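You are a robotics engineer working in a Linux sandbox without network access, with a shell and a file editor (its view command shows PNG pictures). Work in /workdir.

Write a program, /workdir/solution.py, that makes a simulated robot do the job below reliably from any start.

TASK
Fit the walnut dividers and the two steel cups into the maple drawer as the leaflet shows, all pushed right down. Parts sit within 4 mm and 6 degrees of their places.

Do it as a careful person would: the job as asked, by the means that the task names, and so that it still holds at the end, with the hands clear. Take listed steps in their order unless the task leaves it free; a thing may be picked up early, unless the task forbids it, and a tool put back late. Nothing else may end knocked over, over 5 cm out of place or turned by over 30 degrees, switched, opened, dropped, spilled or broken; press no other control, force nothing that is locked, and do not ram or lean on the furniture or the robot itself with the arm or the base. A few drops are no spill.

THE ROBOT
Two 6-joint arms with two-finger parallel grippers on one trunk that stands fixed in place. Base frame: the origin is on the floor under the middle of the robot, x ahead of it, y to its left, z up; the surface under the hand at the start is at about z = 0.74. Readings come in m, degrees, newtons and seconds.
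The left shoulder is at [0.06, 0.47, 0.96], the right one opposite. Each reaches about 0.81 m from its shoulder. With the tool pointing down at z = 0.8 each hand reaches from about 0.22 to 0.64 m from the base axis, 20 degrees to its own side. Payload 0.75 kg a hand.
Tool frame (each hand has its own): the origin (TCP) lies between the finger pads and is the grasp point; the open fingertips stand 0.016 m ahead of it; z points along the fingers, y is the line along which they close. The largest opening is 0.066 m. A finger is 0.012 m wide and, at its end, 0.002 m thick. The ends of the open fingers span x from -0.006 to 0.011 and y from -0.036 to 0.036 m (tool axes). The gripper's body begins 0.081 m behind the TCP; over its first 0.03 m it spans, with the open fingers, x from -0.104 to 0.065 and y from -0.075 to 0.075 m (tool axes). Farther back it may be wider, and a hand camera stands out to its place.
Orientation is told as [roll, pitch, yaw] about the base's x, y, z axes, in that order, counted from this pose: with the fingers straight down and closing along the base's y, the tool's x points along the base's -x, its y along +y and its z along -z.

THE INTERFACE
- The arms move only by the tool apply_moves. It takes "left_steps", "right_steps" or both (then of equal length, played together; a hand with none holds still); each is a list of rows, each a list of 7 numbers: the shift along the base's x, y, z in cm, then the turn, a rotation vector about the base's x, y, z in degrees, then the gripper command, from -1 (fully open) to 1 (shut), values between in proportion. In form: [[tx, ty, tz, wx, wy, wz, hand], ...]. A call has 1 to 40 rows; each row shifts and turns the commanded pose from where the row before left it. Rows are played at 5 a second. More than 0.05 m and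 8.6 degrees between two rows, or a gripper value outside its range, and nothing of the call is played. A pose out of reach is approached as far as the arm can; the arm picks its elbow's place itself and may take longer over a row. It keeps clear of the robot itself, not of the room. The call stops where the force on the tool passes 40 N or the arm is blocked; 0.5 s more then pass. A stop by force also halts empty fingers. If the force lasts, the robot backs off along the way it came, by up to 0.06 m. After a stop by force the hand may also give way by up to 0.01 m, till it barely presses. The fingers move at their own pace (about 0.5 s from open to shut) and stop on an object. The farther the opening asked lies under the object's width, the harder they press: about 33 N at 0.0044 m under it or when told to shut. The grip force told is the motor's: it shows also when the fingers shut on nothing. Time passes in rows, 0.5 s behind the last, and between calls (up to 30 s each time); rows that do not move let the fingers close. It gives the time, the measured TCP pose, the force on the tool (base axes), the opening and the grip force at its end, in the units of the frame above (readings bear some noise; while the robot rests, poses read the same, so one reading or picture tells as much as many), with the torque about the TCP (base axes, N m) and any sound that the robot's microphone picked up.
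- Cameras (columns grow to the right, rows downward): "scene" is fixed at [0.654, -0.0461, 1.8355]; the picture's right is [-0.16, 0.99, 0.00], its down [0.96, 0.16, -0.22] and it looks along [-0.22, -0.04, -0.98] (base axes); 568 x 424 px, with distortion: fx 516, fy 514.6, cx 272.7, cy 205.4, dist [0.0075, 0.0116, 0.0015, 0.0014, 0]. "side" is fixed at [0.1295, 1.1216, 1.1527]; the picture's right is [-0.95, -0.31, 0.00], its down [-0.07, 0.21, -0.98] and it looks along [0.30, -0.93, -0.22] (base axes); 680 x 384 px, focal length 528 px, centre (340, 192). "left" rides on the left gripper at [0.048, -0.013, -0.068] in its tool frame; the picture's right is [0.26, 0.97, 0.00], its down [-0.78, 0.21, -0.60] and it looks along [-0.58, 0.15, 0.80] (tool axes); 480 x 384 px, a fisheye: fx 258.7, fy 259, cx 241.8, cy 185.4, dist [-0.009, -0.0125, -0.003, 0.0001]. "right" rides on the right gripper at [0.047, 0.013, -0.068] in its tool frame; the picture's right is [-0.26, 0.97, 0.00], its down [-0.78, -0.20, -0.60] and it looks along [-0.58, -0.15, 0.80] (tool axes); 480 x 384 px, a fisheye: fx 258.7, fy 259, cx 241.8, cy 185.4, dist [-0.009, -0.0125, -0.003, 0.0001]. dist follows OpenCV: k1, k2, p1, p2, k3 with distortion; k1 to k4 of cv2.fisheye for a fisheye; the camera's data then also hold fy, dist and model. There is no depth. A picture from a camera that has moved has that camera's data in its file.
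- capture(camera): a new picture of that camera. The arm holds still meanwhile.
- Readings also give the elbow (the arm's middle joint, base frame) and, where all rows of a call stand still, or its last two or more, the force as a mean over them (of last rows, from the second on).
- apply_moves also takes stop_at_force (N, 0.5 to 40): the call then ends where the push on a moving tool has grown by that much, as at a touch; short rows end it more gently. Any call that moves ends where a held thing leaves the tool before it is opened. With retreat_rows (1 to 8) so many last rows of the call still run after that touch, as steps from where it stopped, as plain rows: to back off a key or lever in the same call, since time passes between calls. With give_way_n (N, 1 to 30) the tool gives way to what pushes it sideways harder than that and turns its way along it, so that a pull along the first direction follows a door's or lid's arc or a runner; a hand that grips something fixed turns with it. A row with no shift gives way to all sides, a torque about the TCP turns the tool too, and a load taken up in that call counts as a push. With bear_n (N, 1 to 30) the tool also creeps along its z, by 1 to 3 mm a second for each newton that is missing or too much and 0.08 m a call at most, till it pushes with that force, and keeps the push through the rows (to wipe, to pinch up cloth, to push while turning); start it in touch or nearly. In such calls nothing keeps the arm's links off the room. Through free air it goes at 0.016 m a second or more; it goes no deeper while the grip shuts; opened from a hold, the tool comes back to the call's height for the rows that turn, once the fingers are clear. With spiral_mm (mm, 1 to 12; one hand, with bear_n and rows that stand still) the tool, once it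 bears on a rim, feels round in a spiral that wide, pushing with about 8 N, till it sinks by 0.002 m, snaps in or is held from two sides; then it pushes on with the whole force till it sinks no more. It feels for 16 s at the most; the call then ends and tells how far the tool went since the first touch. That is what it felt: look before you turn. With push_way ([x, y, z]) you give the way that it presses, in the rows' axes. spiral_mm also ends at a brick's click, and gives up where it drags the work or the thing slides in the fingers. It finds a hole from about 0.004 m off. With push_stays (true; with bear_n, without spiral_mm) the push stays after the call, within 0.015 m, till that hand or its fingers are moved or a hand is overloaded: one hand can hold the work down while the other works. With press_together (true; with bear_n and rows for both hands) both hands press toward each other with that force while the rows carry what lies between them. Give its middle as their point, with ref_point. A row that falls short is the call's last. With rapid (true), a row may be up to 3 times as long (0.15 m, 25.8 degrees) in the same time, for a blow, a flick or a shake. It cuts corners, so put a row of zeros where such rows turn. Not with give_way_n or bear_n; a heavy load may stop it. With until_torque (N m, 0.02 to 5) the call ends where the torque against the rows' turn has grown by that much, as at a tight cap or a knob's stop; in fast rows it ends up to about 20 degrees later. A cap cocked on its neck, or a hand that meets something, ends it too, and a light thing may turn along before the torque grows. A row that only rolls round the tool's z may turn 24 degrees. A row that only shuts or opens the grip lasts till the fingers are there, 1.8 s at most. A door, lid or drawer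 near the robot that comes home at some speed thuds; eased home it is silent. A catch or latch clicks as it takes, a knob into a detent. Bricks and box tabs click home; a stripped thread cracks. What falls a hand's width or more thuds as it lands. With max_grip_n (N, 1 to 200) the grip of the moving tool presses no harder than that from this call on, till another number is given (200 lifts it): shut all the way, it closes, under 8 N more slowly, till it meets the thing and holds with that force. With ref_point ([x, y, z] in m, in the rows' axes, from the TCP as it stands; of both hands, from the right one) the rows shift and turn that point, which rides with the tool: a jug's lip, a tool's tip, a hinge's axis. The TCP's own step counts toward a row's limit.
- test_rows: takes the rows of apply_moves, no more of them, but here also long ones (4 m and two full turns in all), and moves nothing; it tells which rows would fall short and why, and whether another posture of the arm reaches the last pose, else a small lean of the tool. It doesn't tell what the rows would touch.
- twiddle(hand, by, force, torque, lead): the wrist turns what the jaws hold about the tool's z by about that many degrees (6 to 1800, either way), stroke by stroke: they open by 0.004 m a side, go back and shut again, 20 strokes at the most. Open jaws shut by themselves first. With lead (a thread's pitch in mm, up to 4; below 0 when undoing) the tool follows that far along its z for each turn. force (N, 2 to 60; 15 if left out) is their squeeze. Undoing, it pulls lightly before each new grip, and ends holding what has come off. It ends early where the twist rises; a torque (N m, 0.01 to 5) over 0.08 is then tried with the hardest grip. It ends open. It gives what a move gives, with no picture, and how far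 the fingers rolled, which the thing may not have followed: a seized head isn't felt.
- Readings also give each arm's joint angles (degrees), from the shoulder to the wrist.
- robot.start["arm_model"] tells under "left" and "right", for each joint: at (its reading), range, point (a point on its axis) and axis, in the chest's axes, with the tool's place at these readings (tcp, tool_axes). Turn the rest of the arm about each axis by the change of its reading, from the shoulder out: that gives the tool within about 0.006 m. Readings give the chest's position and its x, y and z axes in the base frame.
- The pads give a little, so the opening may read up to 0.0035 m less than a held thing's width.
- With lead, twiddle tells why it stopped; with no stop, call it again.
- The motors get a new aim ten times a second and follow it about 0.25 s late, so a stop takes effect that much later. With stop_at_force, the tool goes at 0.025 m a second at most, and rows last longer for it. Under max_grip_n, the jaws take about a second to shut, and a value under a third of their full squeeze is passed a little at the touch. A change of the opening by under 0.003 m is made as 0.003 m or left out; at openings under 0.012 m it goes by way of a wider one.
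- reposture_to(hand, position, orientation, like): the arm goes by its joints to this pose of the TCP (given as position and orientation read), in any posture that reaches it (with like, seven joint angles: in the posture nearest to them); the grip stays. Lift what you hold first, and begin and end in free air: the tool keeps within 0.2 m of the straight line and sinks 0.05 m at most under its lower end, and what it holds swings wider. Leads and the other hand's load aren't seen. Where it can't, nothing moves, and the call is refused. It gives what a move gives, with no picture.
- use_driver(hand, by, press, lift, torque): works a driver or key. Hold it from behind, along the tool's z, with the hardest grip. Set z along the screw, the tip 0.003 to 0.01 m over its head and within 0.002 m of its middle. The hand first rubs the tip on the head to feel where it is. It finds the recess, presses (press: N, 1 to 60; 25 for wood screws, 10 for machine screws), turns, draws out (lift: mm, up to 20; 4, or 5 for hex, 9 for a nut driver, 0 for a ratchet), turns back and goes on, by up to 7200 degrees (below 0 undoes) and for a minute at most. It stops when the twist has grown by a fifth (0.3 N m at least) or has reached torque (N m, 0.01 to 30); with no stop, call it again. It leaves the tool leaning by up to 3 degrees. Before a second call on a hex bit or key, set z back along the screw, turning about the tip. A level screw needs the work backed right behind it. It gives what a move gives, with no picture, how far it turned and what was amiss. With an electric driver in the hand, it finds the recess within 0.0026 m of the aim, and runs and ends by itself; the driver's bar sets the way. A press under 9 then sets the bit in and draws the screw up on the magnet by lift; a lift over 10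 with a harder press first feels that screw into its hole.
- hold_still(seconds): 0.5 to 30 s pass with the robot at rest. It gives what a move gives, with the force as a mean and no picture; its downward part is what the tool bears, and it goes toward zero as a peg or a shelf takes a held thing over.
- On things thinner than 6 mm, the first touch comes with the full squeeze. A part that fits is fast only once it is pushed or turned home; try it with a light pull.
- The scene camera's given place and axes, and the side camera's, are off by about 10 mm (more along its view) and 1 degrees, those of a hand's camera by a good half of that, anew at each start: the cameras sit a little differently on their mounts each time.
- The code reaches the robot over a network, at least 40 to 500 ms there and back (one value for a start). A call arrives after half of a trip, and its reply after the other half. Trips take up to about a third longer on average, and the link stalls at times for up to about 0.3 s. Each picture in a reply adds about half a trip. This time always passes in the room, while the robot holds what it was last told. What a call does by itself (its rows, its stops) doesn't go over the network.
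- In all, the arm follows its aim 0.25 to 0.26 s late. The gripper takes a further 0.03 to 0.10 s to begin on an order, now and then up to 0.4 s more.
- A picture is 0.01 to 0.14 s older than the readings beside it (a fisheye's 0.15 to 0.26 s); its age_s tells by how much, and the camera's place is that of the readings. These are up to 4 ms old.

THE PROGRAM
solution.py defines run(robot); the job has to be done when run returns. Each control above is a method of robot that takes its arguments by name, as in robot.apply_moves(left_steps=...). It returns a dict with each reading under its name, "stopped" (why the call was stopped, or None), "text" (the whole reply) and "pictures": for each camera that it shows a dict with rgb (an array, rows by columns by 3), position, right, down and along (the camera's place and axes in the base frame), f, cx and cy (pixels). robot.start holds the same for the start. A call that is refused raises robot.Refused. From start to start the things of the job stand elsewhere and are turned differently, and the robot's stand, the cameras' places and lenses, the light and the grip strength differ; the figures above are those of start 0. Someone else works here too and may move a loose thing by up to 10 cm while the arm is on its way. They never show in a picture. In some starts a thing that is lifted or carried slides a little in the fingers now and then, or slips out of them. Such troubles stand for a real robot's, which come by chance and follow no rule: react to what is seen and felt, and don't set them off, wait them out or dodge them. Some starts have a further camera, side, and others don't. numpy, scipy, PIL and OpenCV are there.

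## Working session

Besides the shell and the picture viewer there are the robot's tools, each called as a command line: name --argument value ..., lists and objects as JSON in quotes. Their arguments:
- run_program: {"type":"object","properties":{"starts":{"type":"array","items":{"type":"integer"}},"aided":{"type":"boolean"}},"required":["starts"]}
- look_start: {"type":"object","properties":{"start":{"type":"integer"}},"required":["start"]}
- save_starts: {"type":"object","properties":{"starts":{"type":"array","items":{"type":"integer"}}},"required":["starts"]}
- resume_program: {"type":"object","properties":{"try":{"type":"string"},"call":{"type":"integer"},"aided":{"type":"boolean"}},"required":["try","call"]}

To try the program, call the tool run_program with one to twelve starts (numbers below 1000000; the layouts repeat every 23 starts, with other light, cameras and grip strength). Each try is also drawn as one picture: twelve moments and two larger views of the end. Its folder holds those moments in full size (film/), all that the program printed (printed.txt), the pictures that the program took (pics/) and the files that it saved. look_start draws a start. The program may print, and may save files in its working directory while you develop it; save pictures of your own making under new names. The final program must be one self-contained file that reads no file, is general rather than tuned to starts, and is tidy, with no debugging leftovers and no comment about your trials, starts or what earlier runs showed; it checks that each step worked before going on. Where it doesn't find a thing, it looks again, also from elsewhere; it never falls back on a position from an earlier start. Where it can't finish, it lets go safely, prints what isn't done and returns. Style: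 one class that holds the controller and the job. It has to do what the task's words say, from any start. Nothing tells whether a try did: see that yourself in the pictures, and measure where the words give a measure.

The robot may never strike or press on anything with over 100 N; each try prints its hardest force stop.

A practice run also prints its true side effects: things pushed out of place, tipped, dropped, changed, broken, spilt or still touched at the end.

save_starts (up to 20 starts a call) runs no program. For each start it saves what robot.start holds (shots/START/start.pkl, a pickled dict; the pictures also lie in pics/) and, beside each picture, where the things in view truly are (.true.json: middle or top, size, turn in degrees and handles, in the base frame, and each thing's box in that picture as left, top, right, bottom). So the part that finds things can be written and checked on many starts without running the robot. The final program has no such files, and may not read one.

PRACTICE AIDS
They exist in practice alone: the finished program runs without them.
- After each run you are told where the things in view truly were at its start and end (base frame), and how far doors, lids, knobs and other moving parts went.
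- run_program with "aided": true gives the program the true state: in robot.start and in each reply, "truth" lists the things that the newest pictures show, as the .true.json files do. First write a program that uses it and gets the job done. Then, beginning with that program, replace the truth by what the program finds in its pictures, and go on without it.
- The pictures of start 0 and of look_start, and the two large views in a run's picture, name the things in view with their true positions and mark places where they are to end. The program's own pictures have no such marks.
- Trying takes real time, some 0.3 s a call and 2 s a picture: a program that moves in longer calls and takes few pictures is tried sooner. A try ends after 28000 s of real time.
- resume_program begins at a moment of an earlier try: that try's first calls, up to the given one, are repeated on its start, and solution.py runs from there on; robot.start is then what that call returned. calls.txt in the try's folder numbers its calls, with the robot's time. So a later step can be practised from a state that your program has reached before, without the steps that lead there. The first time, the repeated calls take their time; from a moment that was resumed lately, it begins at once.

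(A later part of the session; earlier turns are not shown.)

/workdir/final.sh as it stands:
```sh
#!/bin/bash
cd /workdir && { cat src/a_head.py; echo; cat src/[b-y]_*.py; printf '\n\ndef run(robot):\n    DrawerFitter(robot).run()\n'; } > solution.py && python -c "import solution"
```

```bash
cd /workdir && diff -r src src_026 && echo "src identical" ; ./final.sh ; cmp solution.py solution_026.py && echo "final == 026"; wc -l solution.py; python3 -c "import ast,sys; ast.parse(open('solution.py').read()); print('parses')"; grep -nE "open\(|pickle|np\.save|imwrite|np\.load|imread|truth|start ?[0-9]{2,}|TODO|debug" solution.py | head -20; grep -nE "^class |^def |^import |^from " solution.py
```

```text
src identical
final == 026
1619 solution.py
parses
2:from collections import Counter
3:from contextlib import suppress
4:from itertools import islice, permutations, product
5:from types import SimpleNamespace
7:import cv2
8:import numpy as np
9:from scipy.linalg import block_diag
10:from scipy.ndimage import gaussian_filter1d
11:from scipy.spatial.transform import Rotation
58:class Failure(Exception):
62:class Setback(Failure):
66:class Record(SimpleNamespace):
71:def frame(rotation=np.eye(3), position=(0, 0, 0)):
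77:def shift(x=0.0, y=0.0, z=0.0):
81:def turn(x=0.0, y=0.0, z=0.0):
85:def inverse(pose):
89:def apply(pose, points):
93:def motion(twist, pivot=np.zeros(3)):
98:def twist_between(start, end):
103:def carry(pose, pivot):
110:def ramp(value, low, high):
114:def upright(pose):
118:def spin(kind):
124:def camera_pose(picture):
129:def project(picture, points):
148:def bulk(blocks):
153:def solid(blocks, cuts, radius):
192:def block(x, y, z):
196:def make_shapes():
220:def hand_shape(gap, fingers=True, sweep=0):
232:def openings(width):
237:def distance(shape, poses, other, other_pose):
255:def forward(arm, angles):
267:def command(arm, angles, leads):
276:def backward(arm, poses):
289:def strain(arm, poses):
301:class DrawerFitter:
1618:def run(robot):
```

```bash
cd /workdir && sed -n 1,80p solution.py; grep -n "#" solution.py | cut -c1-170 | head -120
```

```text
"""Fits the walnut dividers and the steel cups into the maple drawer, in the leaflet's order."""
from collections import Counter
from contextlib import suppress
from itertools import islice, permutations, product
from types import SimpleNamespace

import cv2
import numpy as np
from scipy.linalg import block_diag
from scipy.ndimage import gaussian_filter1d
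from scipy.spatial.transform import Rotation

MM = 1e-3
DEG = np.pi / 180
TABLE, TABLE_SIZE = 0.74, np.array([0.61, 0.897])
MAT = np.array([0.18, 0.25])  # How far the grey mat under the drawer may reach from its middle.
AIR, MAPLE, WALNUT, PAINT, STEEL = range(5)

# The drawer in mm: u runs from its front to its back, v across it, both from the middle of its inside.
HALF_U, HALF_V, WALL, RIM, PLATE, FLOOR, GROOVE = 151.5, 111.5, 13.7, 74.5, 100.0, 9.0, 4.0
LONG_V, CROSS_U, SHORT_U = (-49.4, 18.8), 91.6, 30.0
PART_SIZES = {"long": (308, 12, 50), "cross": (228, 7, 50), "medium": (92, 7, 50),
              "short": (61, 7, 50), "cup": (54, 54, 72)}
SHEET = 1.2  # The thickness of a cup's wall.
TOLERANCE = 4 * MM
NAMES = {"long": "long divider", "cross": "notched cross divider", "medium": "medium divider", "short": "short divider",
         "cup": "steel cup", "drawer": "drawer", "leaflet": "leaflet",
         "long rest": "rest of the long dividers", "short rest": "rest of the short dividers"}
WEIGHTS = {"long": 1.2, "cross": 0.5, "medium": 0.2, "short": 0.15, "cup": 1.0}
# The leaflet's steps: kind, u, v, turn in degrees, and the heights over its seat at which the part meets an edge.
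PLACES = [("long", 0, LONG_V[0], 0, [65.5]), ("long", 0, LONG_V[1], 0, [65.5]),
          ("cross", CROSS_U, 0, 90, [65.5, 50, 24]), ("cross", -CROSS_U, 0, 90, [65.5, 50, 24]),
          ("medium", SHORT_U, 68.6, 90, [65.5, 50]), ("medium", -SHORT_U, 68.6, 90, [65.5, 50]),
          ("short", SHORT_U, -15.3, 90, [50]), ("short", -SHORT_U, -83.9, 90, [65.5, 50]),
          ("cup", 123.3, -83.4, 0, [65.5, 50]), ("cup", -123.3, -83.4, 0, [65.5, 50])]
# The rests: half length and half width, and the dividers that stand on each.
RESTS = {"long rest": ((105, 100), [("long", 0, 79.7), ("long", 0, 26.8), ("cross", 0, -26.0), ("cross", 0, -78.8)]),
         "short rest": ((110, 45), [("medium", 55, 27.5), ("medium", 55, -27.5),
                                    ("short", -70, 27.5), ("short", -70, -27.5)])}

# The chart: a grid of points at the table's height, on which things are searched for.
CELL = 3 * MM
CHART = np.stack(np.meshgrid(np.arange(0.12, 0.96, CELL), np.arange(-0.69, 0.69, CELL), [TABLE], indexing="ij"),
                 -1)[:, :, 0]

JOINT_AXES = np.eye(3)[[2, 1, 1, 2, 1, 2]]
JOINT_RANGE = np.array([[-100, -60, 16, -120, 15, -168], [100, 76, 155, 120, 120, 168]]) * DEG
# Each joint's friction, and what it gains in friction and in sag for a metre of the hand's leverage.
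FRICTION = np.array([0.085, 0.03, 0.34, 0.15, 0.14, 0.12]) * DEG
DRAG = np.array([0, 1.65, 0, 0, 0, 0]) * DEG
SAG = np.array([0, 2.67, 0.96, 2.76, 3.68, 0]) * DEG
FULL_GAP = 66 * MM
HOVER = 32 * MM
FLARE = 6 * MM  # How far down the mouths of grooves and notches are wider than the rest.
GRIP = np.dtype([("pose", float, (4, 4)), ("width", float), ("cost", float)])


class Failure(Exception):
    """The job cannot be finished."""


class Setback(Failure):
    """A step did not work, but the job may go on after a new look."""


class Record(SimpleNamespace):
    """Named values; two records are equal only if they are the same one."""
    __eq__, __ne__, __hash__ = object.__eq__, object.__ne__, object.__hash__


def frame(rotation=np.eye(3), position=(0, 0, 0)):
    pose = np.eye(4)
    pose[:3, :3], pose[:3, 3] = rotation, position
    return pose


def shift(x=0.0, y=0.0, z=0.0):
    return frame(position=(x, y, z))


16:MAT = np.array([0.18, 0.25])  # How far the grey mat under the drawer may reach from its middle.
19:# The drawer in mm: u runs from its front to its back, v across it, both from the middle of its inside.
24:SHEET = 1.2  # The thickness of a cup's wall.
30:# The leaflet's steps: kind, u, v, turn in degrees, and the heights over its seat at which the part meets an edge.
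36:# The rests: half length and half width, and the dividers that stand on each.
41:# The chart: a grid of points at the table's height, on which things are searched for.
48:# Each joint's friction, and what it gains in friction and in sag for a metre of the hand's leverage.
54:FLARE = 6 * MM  # How far down the mouths of grooves and notches are wider than the rest.
318:    # The estimate: a tree of poses with one covariance, six numbers for each node.
402:    # Seeing: the things' modelled edges are fitted to the edges in a picture.
676:    # Finding: a thing's pattern is slid and turned over the picture, as it looks from straight above.
788:    # Hunting: poses of a fallen part are bred for how well they cover what the other things leave unexplained.
911:    # Moving: paths are joint angles, and the commands make up for the joints' sag and friction.
1060:    # Planning: which hand takes a part where, and whether it has to be handed over.
1241:    # Looking: the estimate is confirmed before each step, and what is not there is sought.
1343:    # The job.
```

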